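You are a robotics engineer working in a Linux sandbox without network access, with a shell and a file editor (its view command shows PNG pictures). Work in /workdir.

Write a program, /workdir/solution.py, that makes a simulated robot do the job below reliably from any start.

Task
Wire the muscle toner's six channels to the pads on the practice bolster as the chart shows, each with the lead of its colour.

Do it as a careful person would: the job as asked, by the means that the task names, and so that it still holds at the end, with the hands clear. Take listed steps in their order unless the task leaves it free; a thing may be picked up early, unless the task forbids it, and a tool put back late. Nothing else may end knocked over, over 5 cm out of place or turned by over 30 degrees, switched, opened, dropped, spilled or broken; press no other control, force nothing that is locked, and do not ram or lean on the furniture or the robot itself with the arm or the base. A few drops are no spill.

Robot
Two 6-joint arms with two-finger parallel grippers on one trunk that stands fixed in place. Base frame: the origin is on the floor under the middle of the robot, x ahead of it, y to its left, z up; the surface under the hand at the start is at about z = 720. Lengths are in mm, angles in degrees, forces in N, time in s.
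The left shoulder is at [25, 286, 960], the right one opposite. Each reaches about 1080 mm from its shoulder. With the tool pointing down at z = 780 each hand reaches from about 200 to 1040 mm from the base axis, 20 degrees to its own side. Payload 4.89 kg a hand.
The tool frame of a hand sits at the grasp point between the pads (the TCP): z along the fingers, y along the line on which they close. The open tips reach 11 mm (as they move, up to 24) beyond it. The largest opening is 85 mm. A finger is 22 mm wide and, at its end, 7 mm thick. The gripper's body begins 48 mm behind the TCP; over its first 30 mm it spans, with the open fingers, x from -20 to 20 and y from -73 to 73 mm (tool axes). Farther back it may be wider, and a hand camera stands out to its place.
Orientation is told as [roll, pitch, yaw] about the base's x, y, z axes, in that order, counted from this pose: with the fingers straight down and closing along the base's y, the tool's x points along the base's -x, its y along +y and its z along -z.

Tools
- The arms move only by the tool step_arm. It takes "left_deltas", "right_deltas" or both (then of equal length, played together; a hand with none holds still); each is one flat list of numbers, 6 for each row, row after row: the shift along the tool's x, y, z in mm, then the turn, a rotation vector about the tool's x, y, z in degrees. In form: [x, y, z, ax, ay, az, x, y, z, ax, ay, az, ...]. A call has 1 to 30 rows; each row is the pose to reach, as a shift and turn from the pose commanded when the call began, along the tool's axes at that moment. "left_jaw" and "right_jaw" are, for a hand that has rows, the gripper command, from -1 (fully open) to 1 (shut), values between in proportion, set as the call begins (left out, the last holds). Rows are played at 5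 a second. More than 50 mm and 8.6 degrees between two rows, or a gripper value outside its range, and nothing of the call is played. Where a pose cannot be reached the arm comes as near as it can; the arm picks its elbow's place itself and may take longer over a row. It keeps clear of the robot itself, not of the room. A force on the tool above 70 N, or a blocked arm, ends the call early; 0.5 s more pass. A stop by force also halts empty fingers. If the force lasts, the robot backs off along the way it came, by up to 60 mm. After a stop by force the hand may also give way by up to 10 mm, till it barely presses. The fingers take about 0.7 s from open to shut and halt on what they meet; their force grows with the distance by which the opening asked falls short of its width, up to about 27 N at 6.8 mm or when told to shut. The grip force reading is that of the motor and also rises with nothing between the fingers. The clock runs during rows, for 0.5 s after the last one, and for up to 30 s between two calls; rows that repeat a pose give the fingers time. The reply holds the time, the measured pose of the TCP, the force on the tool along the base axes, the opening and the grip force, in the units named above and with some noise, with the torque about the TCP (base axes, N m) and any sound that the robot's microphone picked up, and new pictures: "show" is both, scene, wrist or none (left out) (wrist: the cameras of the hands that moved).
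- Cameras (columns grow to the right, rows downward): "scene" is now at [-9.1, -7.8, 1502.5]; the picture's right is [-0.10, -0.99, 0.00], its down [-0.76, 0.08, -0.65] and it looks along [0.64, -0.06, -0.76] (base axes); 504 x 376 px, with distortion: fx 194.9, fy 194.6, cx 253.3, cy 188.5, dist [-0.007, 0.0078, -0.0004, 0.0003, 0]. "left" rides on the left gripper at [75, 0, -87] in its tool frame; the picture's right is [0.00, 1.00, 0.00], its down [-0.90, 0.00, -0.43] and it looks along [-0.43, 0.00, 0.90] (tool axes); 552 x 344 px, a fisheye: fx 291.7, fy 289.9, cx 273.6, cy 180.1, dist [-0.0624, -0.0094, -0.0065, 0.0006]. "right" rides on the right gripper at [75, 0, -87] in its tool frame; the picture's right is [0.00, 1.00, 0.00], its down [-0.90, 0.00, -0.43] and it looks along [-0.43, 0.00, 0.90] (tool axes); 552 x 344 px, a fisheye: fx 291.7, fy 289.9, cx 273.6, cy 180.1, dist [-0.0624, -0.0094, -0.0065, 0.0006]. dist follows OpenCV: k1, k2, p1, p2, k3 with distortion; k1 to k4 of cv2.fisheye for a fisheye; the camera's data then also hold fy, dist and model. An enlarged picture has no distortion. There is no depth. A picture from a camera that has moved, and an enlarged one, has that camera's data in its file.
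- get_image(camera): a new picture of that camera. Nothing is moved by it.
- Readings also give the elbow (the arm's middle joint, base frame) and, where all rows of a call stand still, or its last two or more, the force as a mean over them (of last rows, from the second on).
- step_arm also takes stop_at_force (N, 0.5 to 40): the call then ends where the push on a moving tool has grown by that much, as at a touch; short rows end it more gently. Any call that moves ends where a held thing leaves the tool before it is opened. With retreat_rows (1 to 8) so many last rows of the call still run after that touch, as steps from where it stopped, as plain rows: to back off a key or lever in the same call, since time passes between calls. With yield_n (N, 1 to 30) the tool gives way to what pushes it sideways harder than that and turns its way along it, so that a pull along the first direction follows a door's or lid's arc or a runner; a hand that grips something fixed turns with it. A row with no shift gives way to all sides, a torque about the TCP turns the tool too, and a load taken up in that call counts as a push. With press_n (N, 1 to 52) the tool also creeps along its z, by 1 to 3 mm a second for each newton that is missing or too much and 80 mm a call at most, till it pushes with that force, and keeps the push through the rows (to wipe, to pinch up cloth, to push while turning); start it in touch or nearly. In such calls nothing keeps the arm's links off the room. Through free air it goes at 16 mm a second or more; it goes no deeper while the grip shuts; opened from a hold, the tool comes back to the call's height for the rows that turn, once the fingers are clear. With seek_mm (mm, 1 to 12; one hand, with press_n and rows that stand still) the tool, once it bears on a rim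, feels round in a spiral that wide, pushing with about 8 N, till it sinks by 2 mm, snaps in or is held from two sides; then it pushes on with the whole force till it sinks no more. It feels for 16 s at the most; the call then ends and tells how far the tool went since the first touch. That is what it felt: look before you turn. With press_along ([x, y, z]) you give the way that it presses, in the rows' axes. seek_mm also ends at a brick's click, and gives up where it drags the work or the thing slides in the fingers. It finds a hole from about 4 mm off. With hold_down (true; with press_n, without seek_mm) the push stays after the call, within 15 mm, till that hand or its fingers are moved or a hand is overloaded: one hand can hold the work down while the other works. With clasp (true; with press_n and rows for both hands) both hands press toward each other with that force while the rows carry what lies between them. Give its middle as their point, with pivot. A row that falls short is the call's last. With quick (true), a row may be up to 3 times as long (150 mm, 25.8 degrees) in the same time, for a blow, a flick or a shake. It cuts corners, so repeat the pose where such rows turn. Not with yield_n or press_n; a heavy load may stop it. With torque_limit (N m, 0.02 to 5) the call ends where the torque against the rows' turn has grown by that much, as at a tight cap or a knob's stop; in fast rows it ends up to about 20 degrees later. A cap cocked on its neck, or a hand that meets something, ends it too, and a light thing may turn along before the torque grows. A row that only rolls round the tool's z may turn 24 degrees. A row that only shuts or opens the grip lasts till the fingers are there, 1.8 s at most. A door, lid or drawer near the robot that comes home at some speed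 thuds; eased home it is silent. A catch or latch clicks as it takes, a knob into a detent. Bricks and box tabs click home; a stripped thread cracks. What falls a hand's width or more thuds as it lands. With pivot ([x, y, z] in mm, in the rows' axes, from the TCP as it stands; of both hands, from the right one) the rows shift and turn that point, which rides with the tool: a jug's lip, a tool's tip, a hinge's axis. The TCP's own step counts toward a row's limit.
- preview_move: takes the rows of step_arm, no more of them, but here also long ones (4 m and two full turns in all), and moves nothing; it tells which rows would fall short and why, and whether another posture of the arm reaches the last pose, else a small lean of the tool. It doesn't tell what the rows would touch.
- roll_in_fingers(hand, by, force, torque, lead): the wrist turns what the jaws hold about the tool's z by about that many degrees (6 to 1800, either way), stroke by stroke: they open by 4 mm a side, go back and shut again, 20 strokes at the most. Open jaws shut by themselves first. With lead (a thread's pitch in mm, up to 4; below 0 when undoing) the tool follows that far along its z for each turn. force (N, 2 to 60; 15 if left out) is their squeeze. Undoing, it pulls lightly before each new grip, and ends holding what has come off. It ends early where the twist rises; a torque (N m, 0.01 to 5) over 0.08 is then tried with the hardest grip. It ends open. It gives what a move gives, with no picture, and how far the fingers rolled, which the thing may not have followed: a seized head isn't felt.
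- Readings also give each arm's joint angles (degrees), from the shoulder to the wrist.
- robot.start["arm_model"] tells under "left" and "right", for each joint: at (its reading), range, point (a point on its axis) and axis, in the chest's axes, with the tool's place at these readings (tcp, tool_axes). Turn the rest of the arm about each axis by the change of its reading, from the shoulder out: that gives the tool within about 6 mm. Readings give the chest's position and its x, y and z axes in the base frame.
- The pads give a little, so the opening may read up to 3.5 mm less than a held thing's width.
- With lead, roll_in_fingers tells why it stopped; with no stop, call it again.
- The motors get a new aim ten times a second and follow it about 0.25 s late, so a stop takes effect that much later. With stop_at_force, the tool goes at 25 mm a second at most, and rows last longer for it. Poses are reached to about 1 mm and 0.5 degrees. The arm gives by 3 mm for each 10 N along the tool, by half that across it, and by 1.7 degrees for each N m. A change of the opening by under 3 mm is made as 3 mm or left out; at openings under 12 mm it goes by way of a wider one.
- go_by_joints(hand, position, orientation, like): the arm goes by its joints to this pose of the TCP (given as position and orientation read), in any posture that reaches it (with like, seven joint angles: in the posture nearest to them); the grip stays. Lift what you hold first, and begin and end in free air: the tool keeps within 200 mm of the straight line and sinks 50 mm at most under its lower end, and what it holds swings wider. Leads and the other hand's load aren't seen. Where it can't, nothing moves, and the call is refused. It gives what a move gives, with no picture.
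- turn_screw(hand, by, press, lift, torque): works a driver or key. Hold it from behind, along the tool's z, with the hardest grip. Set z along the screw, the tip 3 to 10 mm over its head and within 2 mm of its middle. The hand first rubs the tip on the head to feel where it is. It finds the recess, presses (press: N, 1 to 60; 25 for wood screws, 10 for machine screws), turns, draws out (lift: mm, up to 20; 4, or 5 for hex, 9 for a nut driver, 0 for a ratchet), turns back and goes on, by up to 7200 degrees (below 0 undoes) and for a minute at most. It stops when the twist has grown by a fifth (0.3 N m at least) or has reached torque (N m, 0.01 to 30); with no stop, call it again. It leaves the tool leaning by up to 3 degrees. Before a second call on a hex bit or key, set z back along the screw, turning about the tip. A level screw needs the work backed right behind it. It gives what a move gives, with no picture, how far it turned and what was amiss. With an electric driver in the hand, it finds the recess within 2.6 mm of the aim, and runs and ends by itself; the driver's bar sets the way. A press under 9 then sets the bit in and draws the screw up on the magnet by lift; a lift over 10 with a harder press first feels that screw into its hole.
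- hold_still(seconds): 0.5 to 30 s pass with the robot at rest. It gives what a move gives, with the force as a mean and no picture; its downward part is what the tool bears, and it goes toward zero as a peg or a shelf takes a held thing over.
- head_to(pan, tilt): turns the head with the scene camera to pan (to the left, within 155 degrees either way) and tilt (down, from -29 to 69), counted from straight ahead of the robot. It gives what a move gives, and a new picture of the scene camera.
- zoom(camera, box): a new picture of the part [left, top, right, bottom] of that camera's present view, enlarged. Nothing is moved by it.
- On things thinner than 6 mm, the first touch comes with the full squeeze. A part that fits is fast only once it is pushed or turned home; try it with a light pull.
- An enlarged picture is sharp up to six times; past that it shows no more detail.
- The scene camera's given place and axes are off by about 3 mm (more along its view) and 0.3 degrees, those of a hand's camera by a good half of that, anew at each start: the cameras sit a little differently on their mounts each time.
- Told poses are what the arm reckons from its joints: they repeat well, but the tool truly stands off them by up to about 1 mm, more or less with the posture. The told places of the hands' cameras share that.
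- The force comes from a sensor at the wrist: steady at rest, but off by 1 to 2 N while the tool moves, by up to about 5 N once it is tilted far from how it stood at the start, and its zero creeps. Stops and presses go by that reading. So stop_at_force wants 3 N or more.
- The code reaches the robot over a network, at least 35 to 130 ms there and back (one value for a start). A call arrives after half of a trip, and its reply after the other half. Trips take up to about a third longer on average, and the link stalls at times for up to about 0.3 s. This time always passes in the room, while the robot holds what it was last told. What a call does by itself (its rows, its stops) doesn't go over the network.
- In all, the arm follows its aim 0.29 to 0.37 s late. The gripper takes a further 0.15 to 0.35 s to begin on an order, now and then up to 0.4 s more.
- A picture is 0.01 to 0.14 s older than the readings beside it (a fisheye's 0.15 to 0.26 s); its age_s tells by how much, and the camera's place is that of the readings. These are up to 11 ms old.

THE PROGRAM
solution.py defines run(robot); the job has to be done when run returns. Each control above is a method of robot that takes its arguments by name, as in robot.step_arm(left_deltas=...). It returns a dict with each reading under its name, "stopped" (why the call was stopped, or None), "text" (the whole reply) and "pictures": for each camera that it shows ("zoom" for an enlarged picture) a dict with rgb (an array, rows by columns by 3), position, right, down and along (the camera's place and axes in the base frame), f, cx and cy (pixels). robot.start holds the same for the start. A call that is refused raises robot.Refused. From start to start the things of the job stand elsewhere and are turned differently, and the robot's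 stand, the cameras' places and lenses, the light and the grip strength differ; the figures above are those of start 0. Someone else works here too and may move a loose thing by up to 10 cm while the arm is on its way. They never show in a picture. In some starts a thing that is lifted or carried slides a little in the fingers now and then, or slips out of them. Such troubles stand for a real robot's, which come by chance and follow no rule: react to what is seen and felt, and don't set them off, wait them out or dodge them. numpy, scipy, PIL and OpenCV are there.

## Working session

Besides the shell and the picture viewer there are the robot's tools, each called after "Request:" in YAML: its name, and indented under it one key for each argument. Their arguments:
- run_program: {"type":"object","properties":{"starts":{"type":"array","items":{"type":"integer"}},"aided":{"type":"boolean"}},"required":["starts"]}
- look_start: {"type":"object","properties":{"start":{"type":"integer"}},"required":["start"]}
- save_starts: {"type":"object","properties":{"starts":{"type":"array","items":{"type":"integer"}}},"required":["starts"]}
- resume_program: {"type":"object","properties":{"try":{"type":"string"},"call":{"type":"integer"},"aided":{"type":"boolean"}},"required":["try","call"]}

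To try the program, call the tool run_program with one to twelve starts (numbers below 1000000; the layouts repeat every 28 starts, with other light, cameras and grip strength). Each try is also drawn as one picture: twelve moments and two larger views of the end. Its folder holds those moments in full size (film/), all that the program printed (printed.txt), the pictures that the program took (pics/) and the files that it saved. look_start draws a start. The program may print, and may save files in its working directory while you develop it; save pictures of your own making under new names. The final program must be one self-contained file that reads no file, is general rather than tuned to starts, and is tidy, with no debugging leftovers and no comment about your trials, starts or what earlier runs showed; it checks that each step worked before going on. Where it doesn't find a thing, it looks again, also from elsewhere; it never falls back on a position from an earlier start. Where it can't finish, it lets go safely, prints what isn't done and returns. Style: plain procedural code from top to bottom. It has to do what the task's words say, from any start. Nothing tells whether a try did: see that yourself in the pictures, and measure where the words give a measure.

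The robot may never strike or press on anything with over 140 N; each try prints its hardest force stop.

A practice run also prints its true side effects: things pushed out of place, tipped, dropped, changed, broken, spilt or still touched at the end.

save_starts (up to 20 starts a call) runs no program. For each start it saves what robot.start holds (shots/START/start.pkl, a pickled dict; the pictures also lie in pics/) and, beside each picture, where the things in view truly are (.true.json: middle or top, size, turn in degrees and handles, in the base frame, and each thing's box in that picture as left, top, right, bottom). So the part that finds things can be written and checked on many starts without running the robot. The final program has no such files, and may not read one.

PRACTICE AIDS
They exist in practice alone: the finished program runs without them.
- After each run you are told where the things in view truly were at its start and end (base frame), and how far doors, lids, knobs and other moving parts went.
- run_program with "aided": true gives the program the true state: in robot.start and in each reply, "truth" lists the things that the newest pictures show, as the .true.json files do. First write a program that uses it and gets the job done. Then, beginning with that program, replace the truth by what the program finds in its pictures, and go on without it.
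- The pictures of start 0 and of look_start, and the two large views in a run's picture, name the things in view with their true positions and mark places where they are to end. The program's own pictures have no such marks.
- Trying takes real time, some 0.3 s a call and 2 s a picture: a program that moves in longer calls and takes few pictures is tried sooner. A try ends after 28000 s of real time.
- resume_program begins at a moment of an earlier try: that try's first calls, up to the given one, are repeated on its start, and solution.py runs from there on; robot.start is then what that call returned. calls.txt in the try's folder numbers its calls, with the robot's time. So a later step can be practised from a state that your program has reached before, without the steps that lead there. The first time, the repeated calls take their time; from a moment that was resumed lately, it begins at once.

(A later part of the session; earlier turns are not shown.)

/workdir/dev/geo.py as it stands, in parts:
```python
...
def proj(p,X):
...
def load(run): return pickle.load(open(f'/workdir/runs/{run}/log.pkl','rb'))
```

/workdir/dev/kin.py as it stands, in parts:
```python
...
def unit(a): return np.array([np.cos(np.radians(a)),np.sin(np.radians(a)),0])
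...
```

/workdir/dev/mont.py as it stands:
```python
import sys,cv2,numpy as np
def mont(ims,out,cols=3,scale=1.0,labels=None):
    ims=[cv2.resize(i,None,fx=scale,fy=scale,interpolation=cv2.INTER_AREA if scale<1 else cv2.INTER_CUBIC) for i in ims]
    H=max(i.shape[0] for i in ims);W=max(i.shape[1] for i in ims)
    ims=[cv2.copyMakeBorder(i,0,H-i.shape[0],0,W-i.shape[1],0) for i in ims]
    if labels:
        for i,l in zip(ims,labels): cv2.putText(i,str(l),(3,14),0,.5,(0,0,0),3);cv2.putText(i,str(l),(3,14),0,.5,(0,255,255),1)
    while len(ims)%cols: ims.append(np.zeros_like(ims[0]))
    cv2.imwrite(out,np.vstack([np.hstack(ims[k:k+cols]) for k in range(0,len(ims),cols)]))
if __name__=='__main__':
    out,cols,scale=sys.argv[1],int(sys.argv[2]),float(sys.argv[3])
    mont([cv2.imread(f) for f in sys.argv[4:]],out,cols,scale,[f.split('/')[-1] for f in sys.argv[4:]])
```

View /workdir/v/a.png

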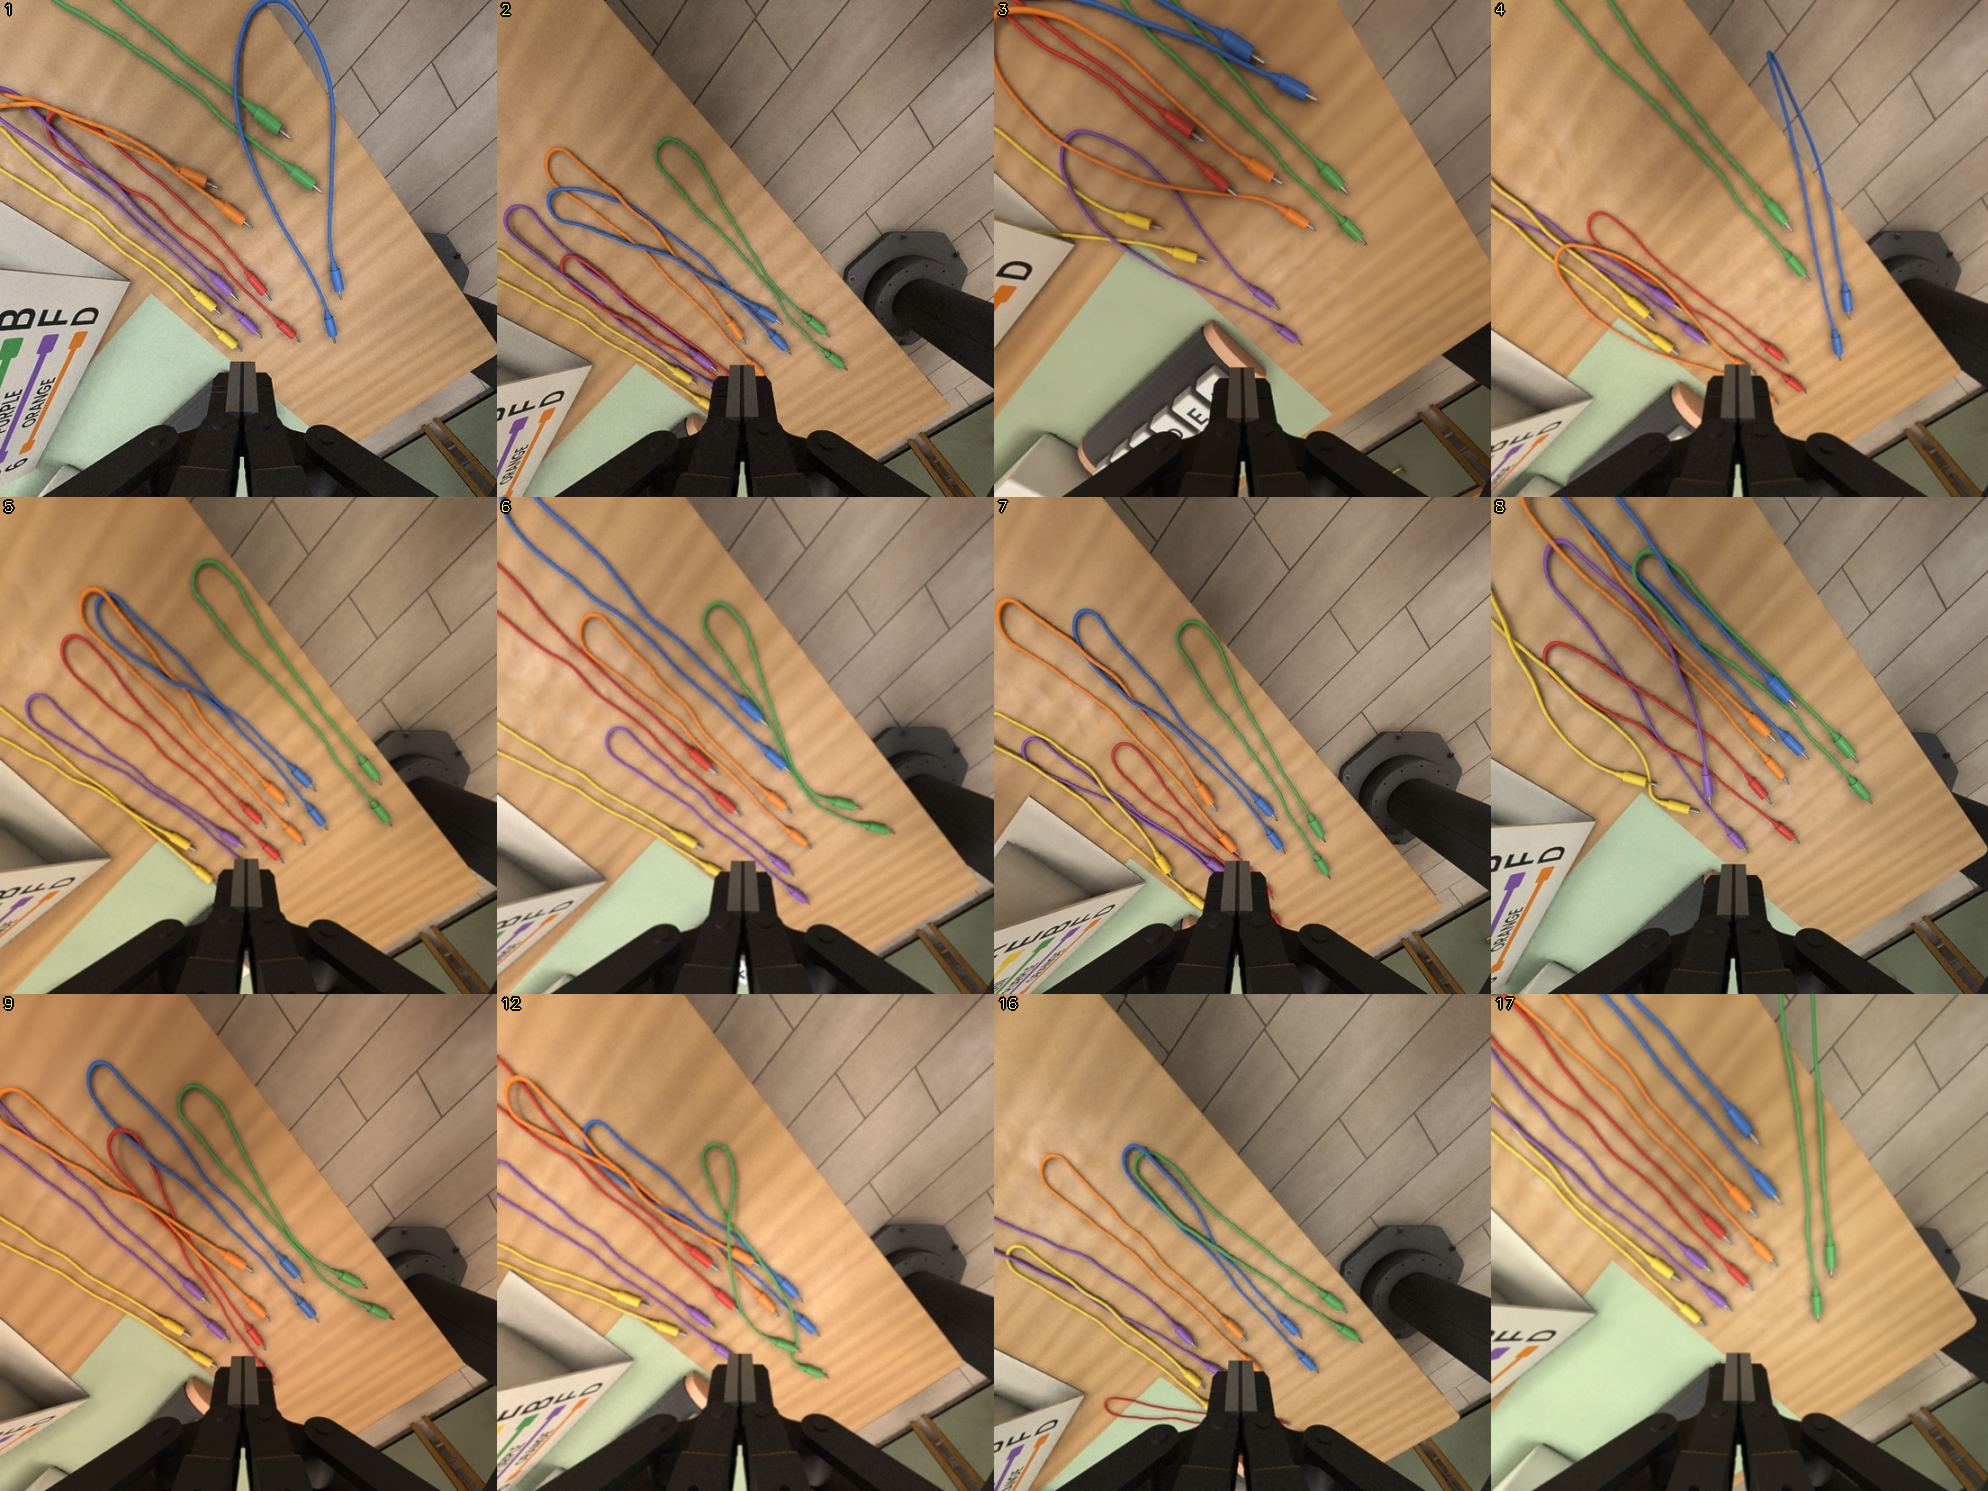

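View /workdir/v/b.png

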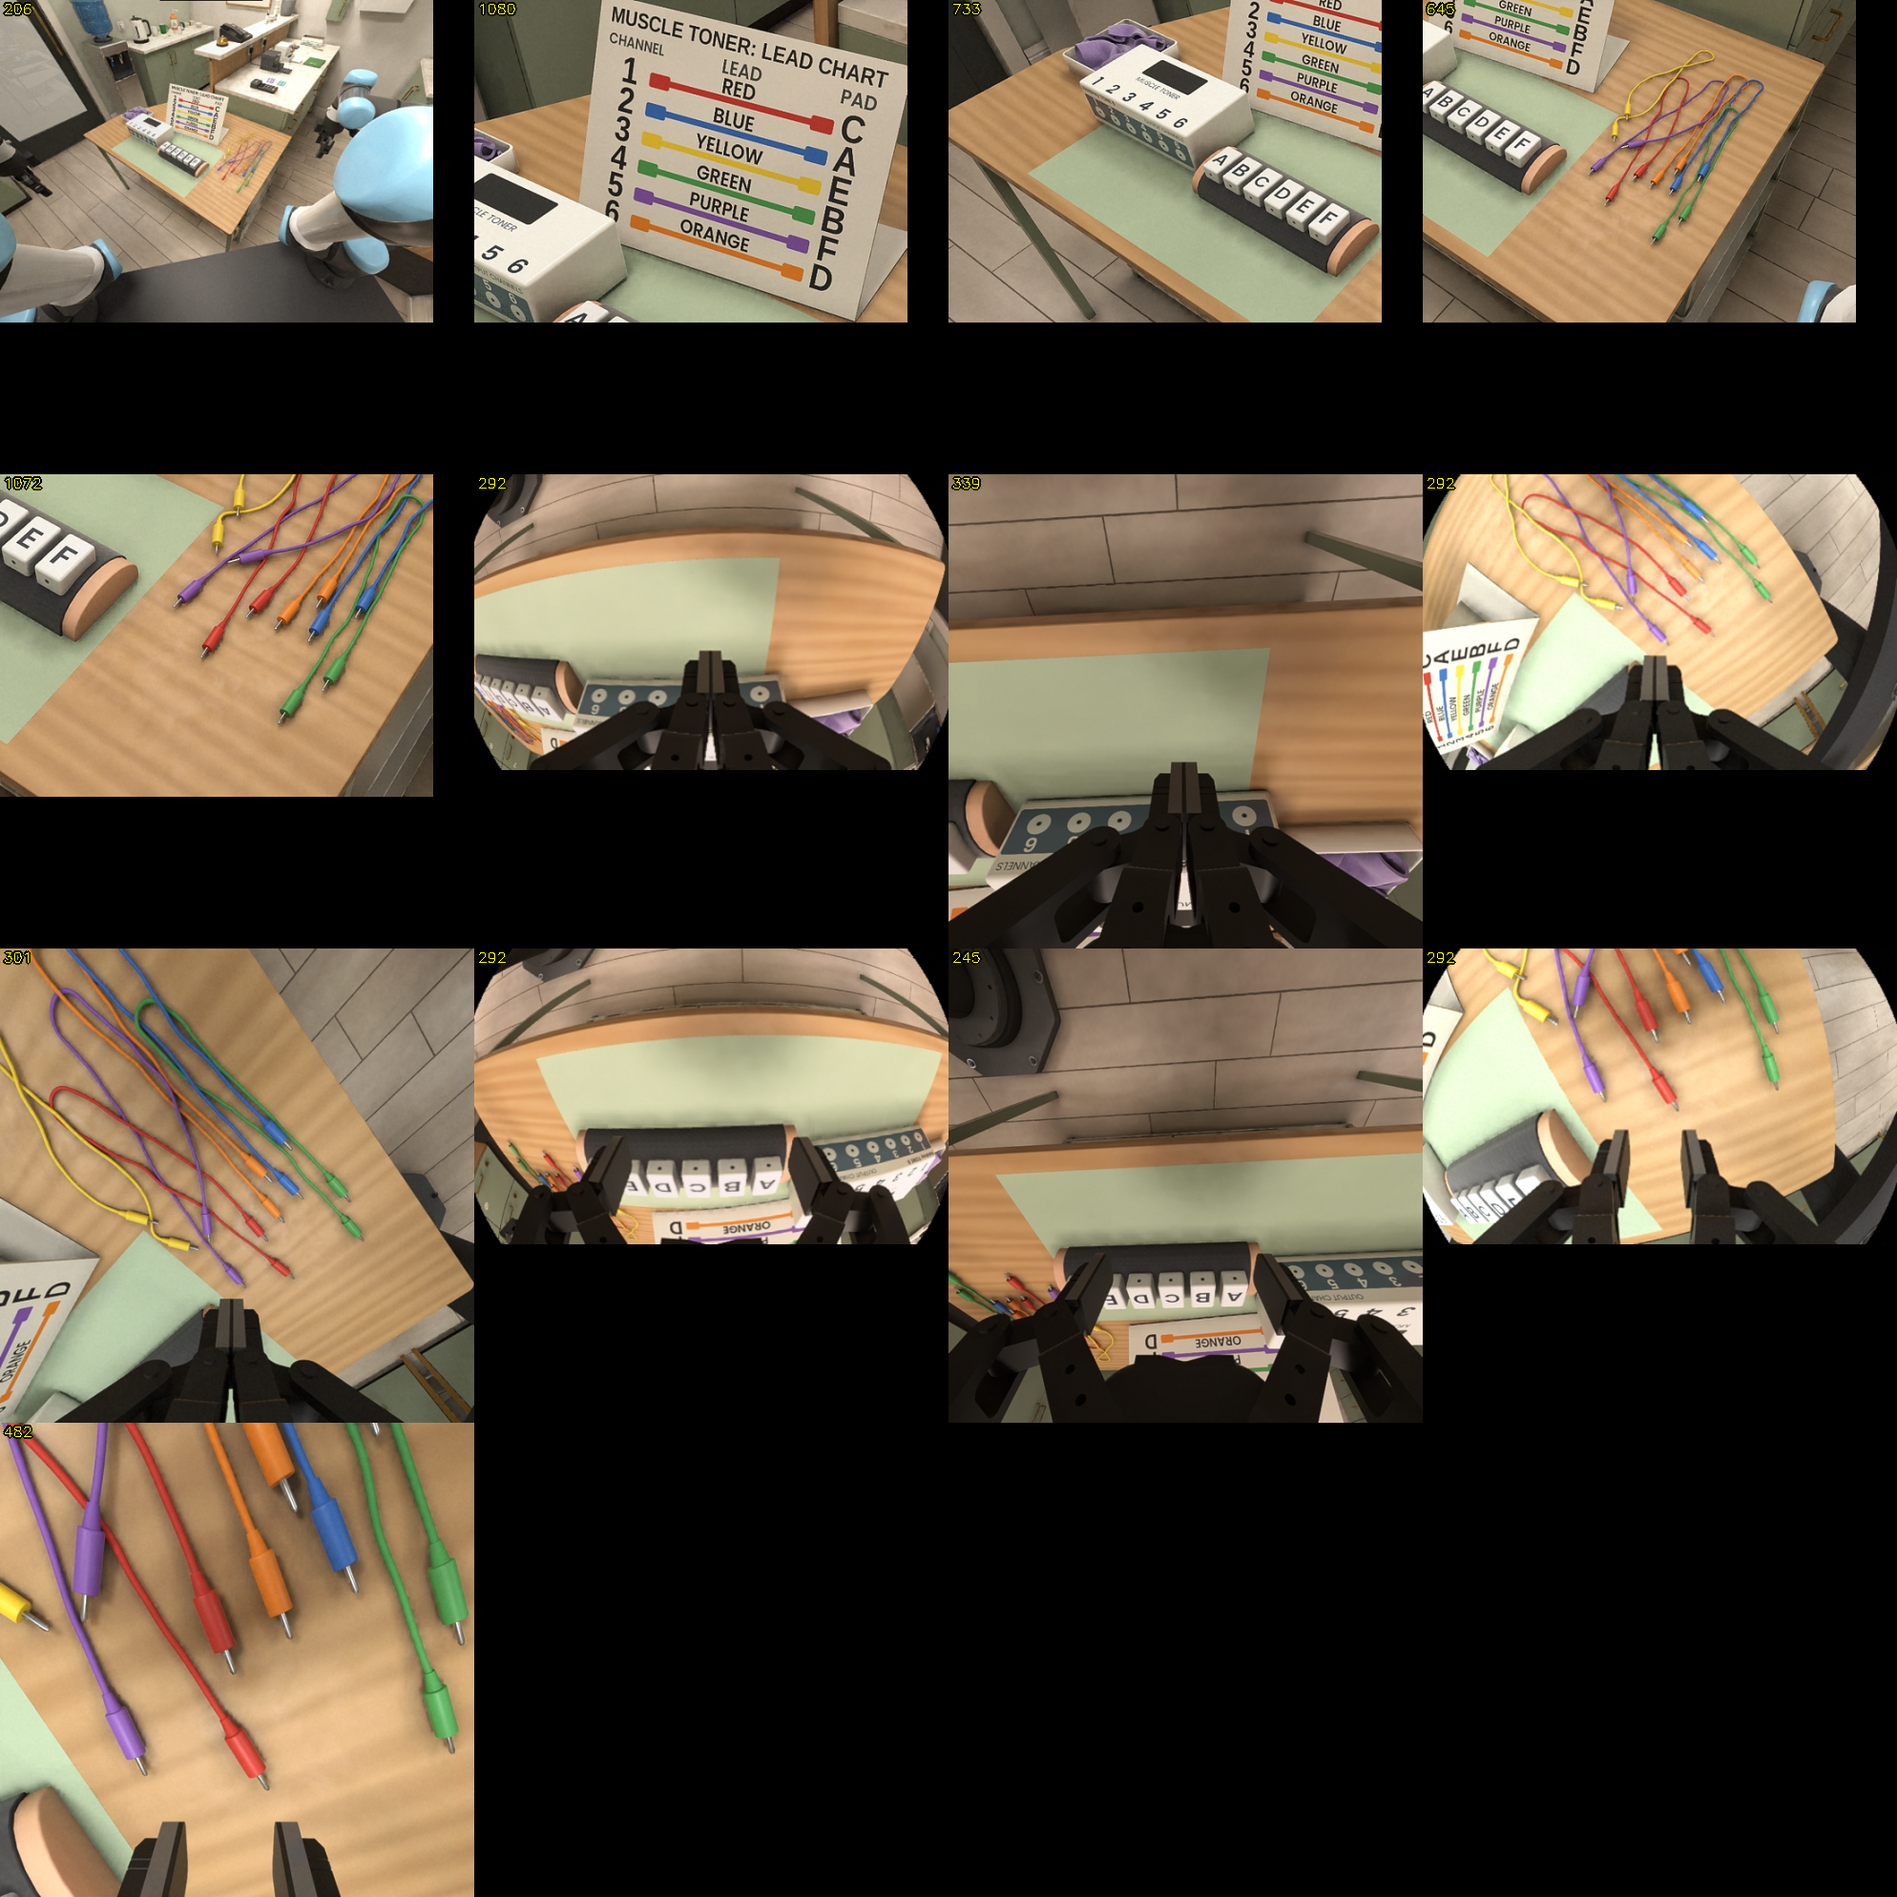

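```bash
cd /workdir/dev; python - <<'E'
from geo import *
from mont import mont
from kin import unit
Z=np.array([0,0,1.])
def rect(p,O,U,V,ur,vr,s=2.5):
    us=np.arange(ur[0],ur[1],1/s);vs=np.arange(vr[1],vr[0],-1/s)
    X=O+us[None,:,None]*U+vs[:,None,None]*V
    m=proj(p,X).astype(np.float32); im=cv2.remap(p['rgb'],m[...,0],m[...,1],cv2.INTER_CUBIC)[:,:,::-1].copy()
    for u in range(-200,201,20):
        x=int((u-ur[0])*s); cv2.line(im,(x,0),(x,8),(0,0,255)); cv2.putText(im,str(u),(x-10,20),0,.33,(0,0,255))
    for v in range(-200,201,10):
        y=int((vr[1]-v)*s); cv2.line(im,(0,y),(8,y),(0,0,255)); cv2.putText(im,str(v),(10,y+3),0,.33,(0,0,255))
    return im
L4=[l[1] for l in load('004_start0')];L3=[l[1] for l in load('003_start0')]
a=unit(-47.8);u=-unit(42.2);O=np.array([948.7,363.4,720])
ims=[rect(L4[0],O,u,Z,(-170,170),(-10,110)),rect(L4[3],O,u,Z,(-170,170),(-10,110)),rect(L4[5],O,u,Z,(-170,170),(-10,110)),rect(L4[0],O+Z*92.3,u,a,(-170,170),(-20,170)),rect(L3[1],O+Z*92.3,u,a,(-170,170),(-20,170))]
a=unit(-48.6);u=-unit(41.4);O=np.array([708.4,145.05,720])
ims+=[rect(L4[11],O,u,Z,(-170,170),(-10,110)),rect(L3[6],O+Z*68.6,u,a,(-170,170),(-40,80)),rect(L3[6],O,u,a,(-170,170),(-80,110))]
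mont(ims,'../v/a.png',2,1)
E
```

```text
(no output)
```

View /workdir/v/a.png

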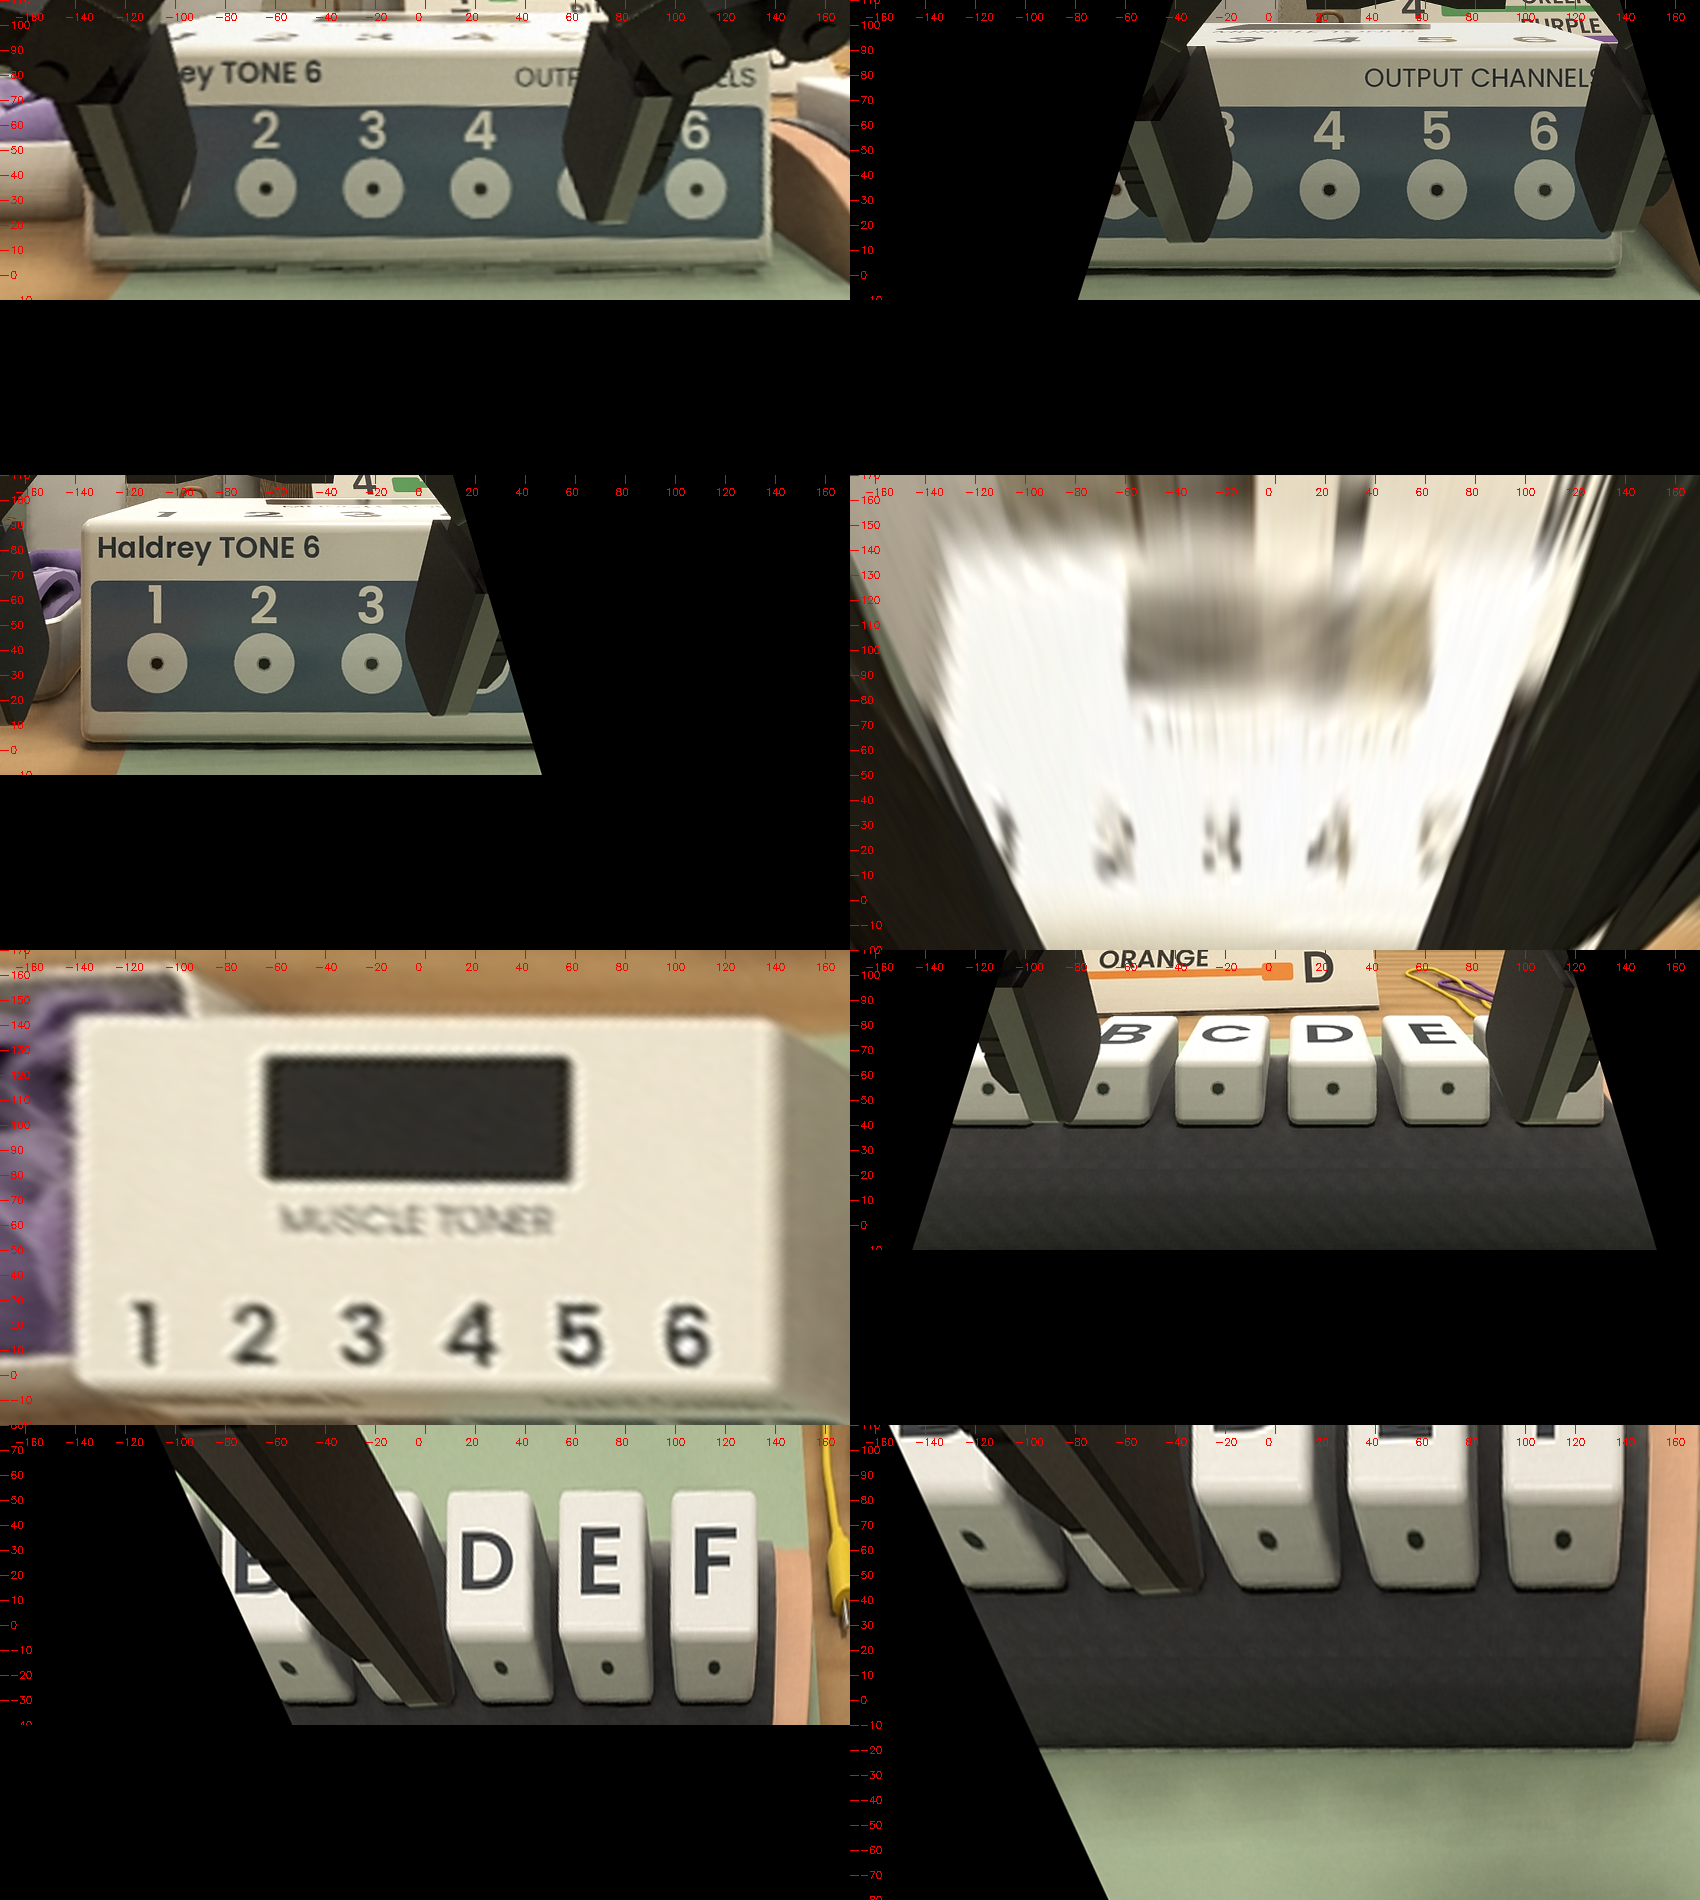

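```bash
cd /workdir; ls; ls dev; ls runs; cat dev/lib0.py; cat dev/geo.py
```

```text
dev
pics
runs
shots
solution.py
start0
v
e1.py
e2.py
e3.py
e4.py
e5.py
e6.py
e7.py
geo.py
kin.py
lib0.py
mont.py
002_start1
003_start0
004_start0
005_start0
006_start0
007_start0
008_start0
009_start0
010_start0
011_start1
011_start12
011_start16
011_start17
011_start2
011_start3
011_start4
011_start5
011_start6
011_start7
011_start8
011_start9
import pickle
import numpy as np, cv2
from scipy.spatial.transform import Rotation as Rot
DOWN=np.diag([-1.,1,-1])
class S: pass
def rot(rpy): return Rot.from_euler('xyz',rpy,degrees=True).as_matrix()@DOWN
def ori(yaw,tilt=0,roll=0): return Rot.from_euler('ZXY',[yaw,roll,-tilt],degrees=True).as_matrix()@DOWN
def unit(a): return np.array([np.cos(np.radians(a)),np.sin(np.radians(a)),0])
Z=np.array([0,0,1.])
def jaw(h,w,n=4):
    S.r=S.robot.step_arm(**{h+'_deltas':[0.]*6*n,h+'_jaw':1-2*w/85})
    print('jaw',w,S.r[h+'_gripper_width'],S.r[h+'_grasp_force'],S.r[h+'_wrist_force'],S.r[h+'_position'])
def pose(h): return np.array(S.r[h+'_position'],float),rot(S.r[h+'_orientation'])
def rows_to(h,p,R,step=45,turn=8,n=None):
    p0,R0=pose(h); d=R0.T@(np.array(p,float)-p0); w=Rot.from_matrix(R0.T@R).as_rotvec(degrees=True)
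    n=n or max(1,int(np.ceil(max(np.linalg.norm(d)/step,np.linalg.norm(w)/turn))))
    return [list(np.r_[d,w]*(i+1)/n) for i in range(n)]
def move(h,p,R,jaw=None,step=45,turn=8,hold=1,**kw):
    while True:
        rows=rows_to(h,p,R,step,turn); rows+=rows[-1:]*hold
        a={h+'_deltas':[float(v) for r in rows[:30] for v in r]}
        if jaw is not None: a[h+'_jaw']=jaw
        S.r=S.robot.step_arm(**a,**kw)
        if len(rows)<=30 or S.r['stopped']: break
    q,Q=pose(h)
    print('move',h,np.round(p,1),'->',q,S.r[h+'_orientation'],'F',S.r[h+'_wrist_force'],'w',S.r[h+'_gripper_width'],'j',S.r[h+'_joint angles'],S.r['stopped'])
    return S.r
S.log=[]
def keep(name,pic):
    S.log.append((name,pic,{k:v for k,v in S.r.items() if k not in('pictures',)}))
    pickle.dump(S.log,open('log.pkl','wb'))
def snap(h,name=''):
    r=S.robot.get_image(camera=h); pic=r['pictures'][h]; keep(name,pic); return pic
def zoom(h,box,name=''):
    r=S.robot.zoom(camera=h,box=list(box)); pic=r['pictures']['zoom']; keep(name,pic); return pic
import numpy as np, pickle, cv2
def axes(p): return np.array([p['right'],p['down'],p['along']],float)
def rays(p,uv):
    uv=np.asarray(uv,float).reshape(-1,2)
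    x=(uv-[p['cx'],p['cy']])/[p['f'],p.get('fy',p['f'])]
    m=p.get('model')
    if m=='fisheye':
        rd=np.linalg.norm(x,axis=1); t=rd.copy(); k=p['dist']
        for _ in range(10): t=rd/(1+k[0]*t**2+k[1]*t**4+k[2]*t**6+k[3]*t**8)
        d=np.c_[x/np.maximum(rd,1e-9)[:,None]*np.sin(t)[:,None],np.cos(t)]
    else:
        if m=='radial': x=cv2.undistortPoints(x[:,None],np.eye(3),np.array(p['dist'],float))[:,0]
        d=np.c_[x,np.ones(len(x))]
    d=d@axes(p); return d/np.linalg.norm(d,axis=1)[:,None]
def proj(p,X):
    X=np.asarray(X,float); sh=X.shape[:-1]
    c=(X.reshape(-1,3)-p['position'])@axes(p).T
    m=p.get('model')
    if m=='fisheye':
        r=np.hypot(c[:,0],c[:,1]); t=np.arctan2(r,c[:,2]); k=p['dist']
        x=c[:,:2]*(t*(1+k[0]*t**2+k[1]*t**4+k[2]*t**6+k[3]*t**8)/np.maximum(r,1e-9))[:,None]
    else:
        x=c[:,:2]/np.maximum(c[:,2:],1e-6)
        if m=='radial':
            k=p['dist'];r2=(x**2).sum(1);a,b=x.T
            g=1+k[0]*r2+k[1]*r2**2+k[4]*r2**3
            x=np.c_[a*g+2*k[2]*a*b+k[3]*(r2+2*a*a),b*g+k[2]*(r2+2*b*b)+2*k[3]*a*b]
    return (x*[p['f'],p.get('fy',p['f'])]+[p['cx'],p['cy']]).reshape(sh+(2,))
def onz(p,uv,z):
    d=rays(p,uv); return p['position']+d*((z-p['position'][2])/d[:,2:])
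def tri(obs):
    A=np.zeros((3,3));b=np.zeros(3)
    for p,uv in obs:
        d=rays(p,uv)[0];M=np.eye(3)-np.outer(d,d);A+=M;b+=M@p['position']
    X=np.linalg.solve(A,b)
    return X,[np.round(np.linalg.norm(np.cross(X-p['position'],rays(p,uv)[0])),2) for p,uv in obs]
def load(run): return pickle.load(open(f'/workdir/runs/{run}/log.pkl','rb'))
```

```bash
cd /workdir; cat dev/kin.py; cat dev/mont.py; cat dev/e7.py; ls v | head -100
```

```text
import numpy as np,pickle
from scipy.spatial.transform import Rotation as Rot
DOWN=np.diag([-1.,1,-1])
def ori(yaw,tilt=0,roll=0):
    return Rot.from_euler('ZXY',[yaw,roll,-tilt],degrees=True).as_matrix()@DOWN
def unit(a): return np.array([np.cos(np.radians(a)),np.sin(np.radians(a)),0])
class Arm:
    def __init__(s,m,chest):
        k=[0,1,3,4,5,6]
        s.at=np.array(m['at'])[k]; s.rng=np.array(m['range'])[k]; s.pt=np.array(m['point'])[k]+chest; s.ax=np.array(m['axis'])[k]; s.ax/=np.linalg.norm(s.ax,axis=1)[:,None]
        s.tcp=np.array(m['tcp'])+chest; s.R=np.array(m['tool_axes']).T
    def fk(s,q):
        Rs=Rot.from_rotvec(s.ax*np.radians(q-s.at)[:,None]).as_matrix()
        R=np.eye(3);t=np.zeros(3);P=[];A=[]
        for i in range(6):
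            P.append(R@s.pt[i]+t);A.append(R@s.ax[i])
            t=t+R@(s.pt[i]-Rs[i]@s.pt[i]);R=R@Rs[i]
        return R@s.tcp+t,R@s.R,np.array(P),np.array(A)
    def ik(s,p,R,q):
        q=np.array(q,float)
        for _ in range(60):
            c,C,P,A=s.fk(q); e=np.r_[p-c,200*Rot.from_matrix(R@C.T).as_rotvec()]
            if np.abs(e).max()<.3: return q
            J=np.vstack([np.cross(A,c-P).T,200*A.T])
            d=np.degrees(J.T@np.linalg.solve(J@J.T+100*np.eye(6),e)); q+=d*min(1,20/np.abs(d).max())
            q[2]=max(q[2],3)
        return None
d=pickle.load(open('/workdir/shots/0/start.pkl','rb'))
ARM={h:Arm(d['arm_model'][h],np.array(d['chest position'])) for h in('left','right')}
import sys,cv2,numpy as np
def mont(ims,out,cols=3,scale=1.0,labels=None):
    ims=[cv2.resize(i,None,fx=scale,fy=scale,interpolation=cv2.INTER_AREA if scale<1 else cv2.INTER_CUBIC) for i in ims]
    H=max(i.shape[0] for i in ims);W=max(i.shape[1] for i in ims)
    ims=[cv2.copyMakeBorder(i,0,H-i.shape[0],0,W-i.shape[1],0) for i in ims]
    if labels:
        for i,l in zip(ims,labels): cv2.putText(i,str(l),(3,14),0,.5,(0,0,0),3);cv2.putText(i,str(l),(3,14),0,.5,(0,255,255),1)
    while len(ims)%cols: ims.append(np.zeros_like(ims[0]))
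    cv2.imwrite(out,np.vstack([np.hstack(ims[k:k+cols]) for k in range(0,len(ims),cols)]))
if __name__=='__main__':
    out,cols,scale=sys.argv[1],int(sys.argv[2]),float(sys.argv[3])
    mont([cv2.imread(f) for f in sys.argv[4:]],out,cols,scale,[f.split('/')[-1] for f in sys.argv[4:]])
def both(pl,Rl,pr,Rr,**k):
    n=max(len(rows_to('left',pl,Rl)),len(rows_to('right',pr,Rr)))
    a=rows_to('left',pl,Rl,n=n);b=rows_to('right',pr,Rr,n=n)
    S.r=S.robot.step_arm(left_deltas=[float(v) for r in a+a[-1:]*2 for v in r],right_deltas=[float(v) for r in b+b[-1:]*2 for v in r],**k)
def zoom_at(cam,pic,X,half):
    u,v=proj(pic,np.array(X,float)); d=np.linalg.norm(np.array(X)-pic['position']); w=pic['f']*half/d
    H,W=pic['rgb'].shape[:2]; h=w*H/W if cam=='scene' else w
    return zoom(cam,[float(max(0,u-w)),float(max(0,v-h)),float(min(W,u+w)),float(min(H,v+h))])
def run(robot):
    S.robot=robot; S.r=robot.start
    both([430,520,1000],ori(-45),[430,-520,1000],ori(60))
    sc=snap('scene')
    zoom_at('scene',sc,[1000,0,850],280)
    zoom_at('scene',sc,[850,250,760],400)
    zoom_at('scene',sc,[620,-220,720],400)
    zoom_at('scene',sc,[560,-160,720],230)
    a=unit(-48)
    both(np.array([948,364,755])-a*130+Z*110,ori(-48,15),[620,-230,980],ori(90),left_jaw=1.,right_jaw=1.)
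    snap('left'); zoom('left',[100,40,450,290]); snap('right'); zoom('right',[100,0,450,250])
    both(np.array([708,145,775])-a*130+Z*110,ori(-48,15),[560,-160,860],ori(110),left_jaw=-1.,right_jaw=.35)
    snap('left'); zoom('left',[70,20,480,290]); snap('right'); zoom('right',[150,0,400,250])
a.png
b.png
ov0.png
ov12.png
ov16.png
ov4.png
ov8.png
sc.png
```

View /workdir/start0/pics/000_scene.png

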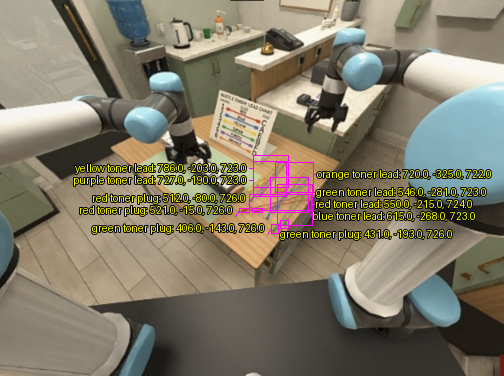

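```bash
cd /workdir; ls runs/011_start1/pics; python dev/mont.py v/a.png 3 1.0 $(ls runs/011_start1/pics/*.png | head -13); cat runs/011_start1/calls.txt; cat shots/0/*.true.json | head -c 3000; ls shots/0
```

```text
000_left.json
000_left.png
000_right.json
000_right.png
000_scene.json
000_scene.png
002_scene.json
002_scene.png
003_zoom.json
003_zoom.png
004_zoom.json
004_zoom.png
005_zoom.json
005_zoom.png
006_zoom.json
006_zoom.png
008_left.json
008_left.png
009_zoom.json
009_zoom.png
010_right.json
010_right.png
011_zoom.json
011_zoom.png
014_left.json
014_left.png
015_zoom.json
015_zoom.png
016_right.json
016_right.png
017_zoom.json
017_zoom.png
1 3.1 s step_arm
2 3.2 s get_image
3 3.3 s zoom
4 3.4 s zoom
5 3.5 s zoom
6 3.6 s zoom
7 7.0 s step_arm
8 7.1 s get_image
9 7.2 s zoom
10 7.3 s get_image
11 7.4 s zoom
12 10.2 s step_arm
13 10.3 s get_image
14 10.4 s zoom
15 10.5 s get_image
16 10.6 s zoom
pics
start.pklcat: 'shots/0/*.true.json': No such file or directory
```

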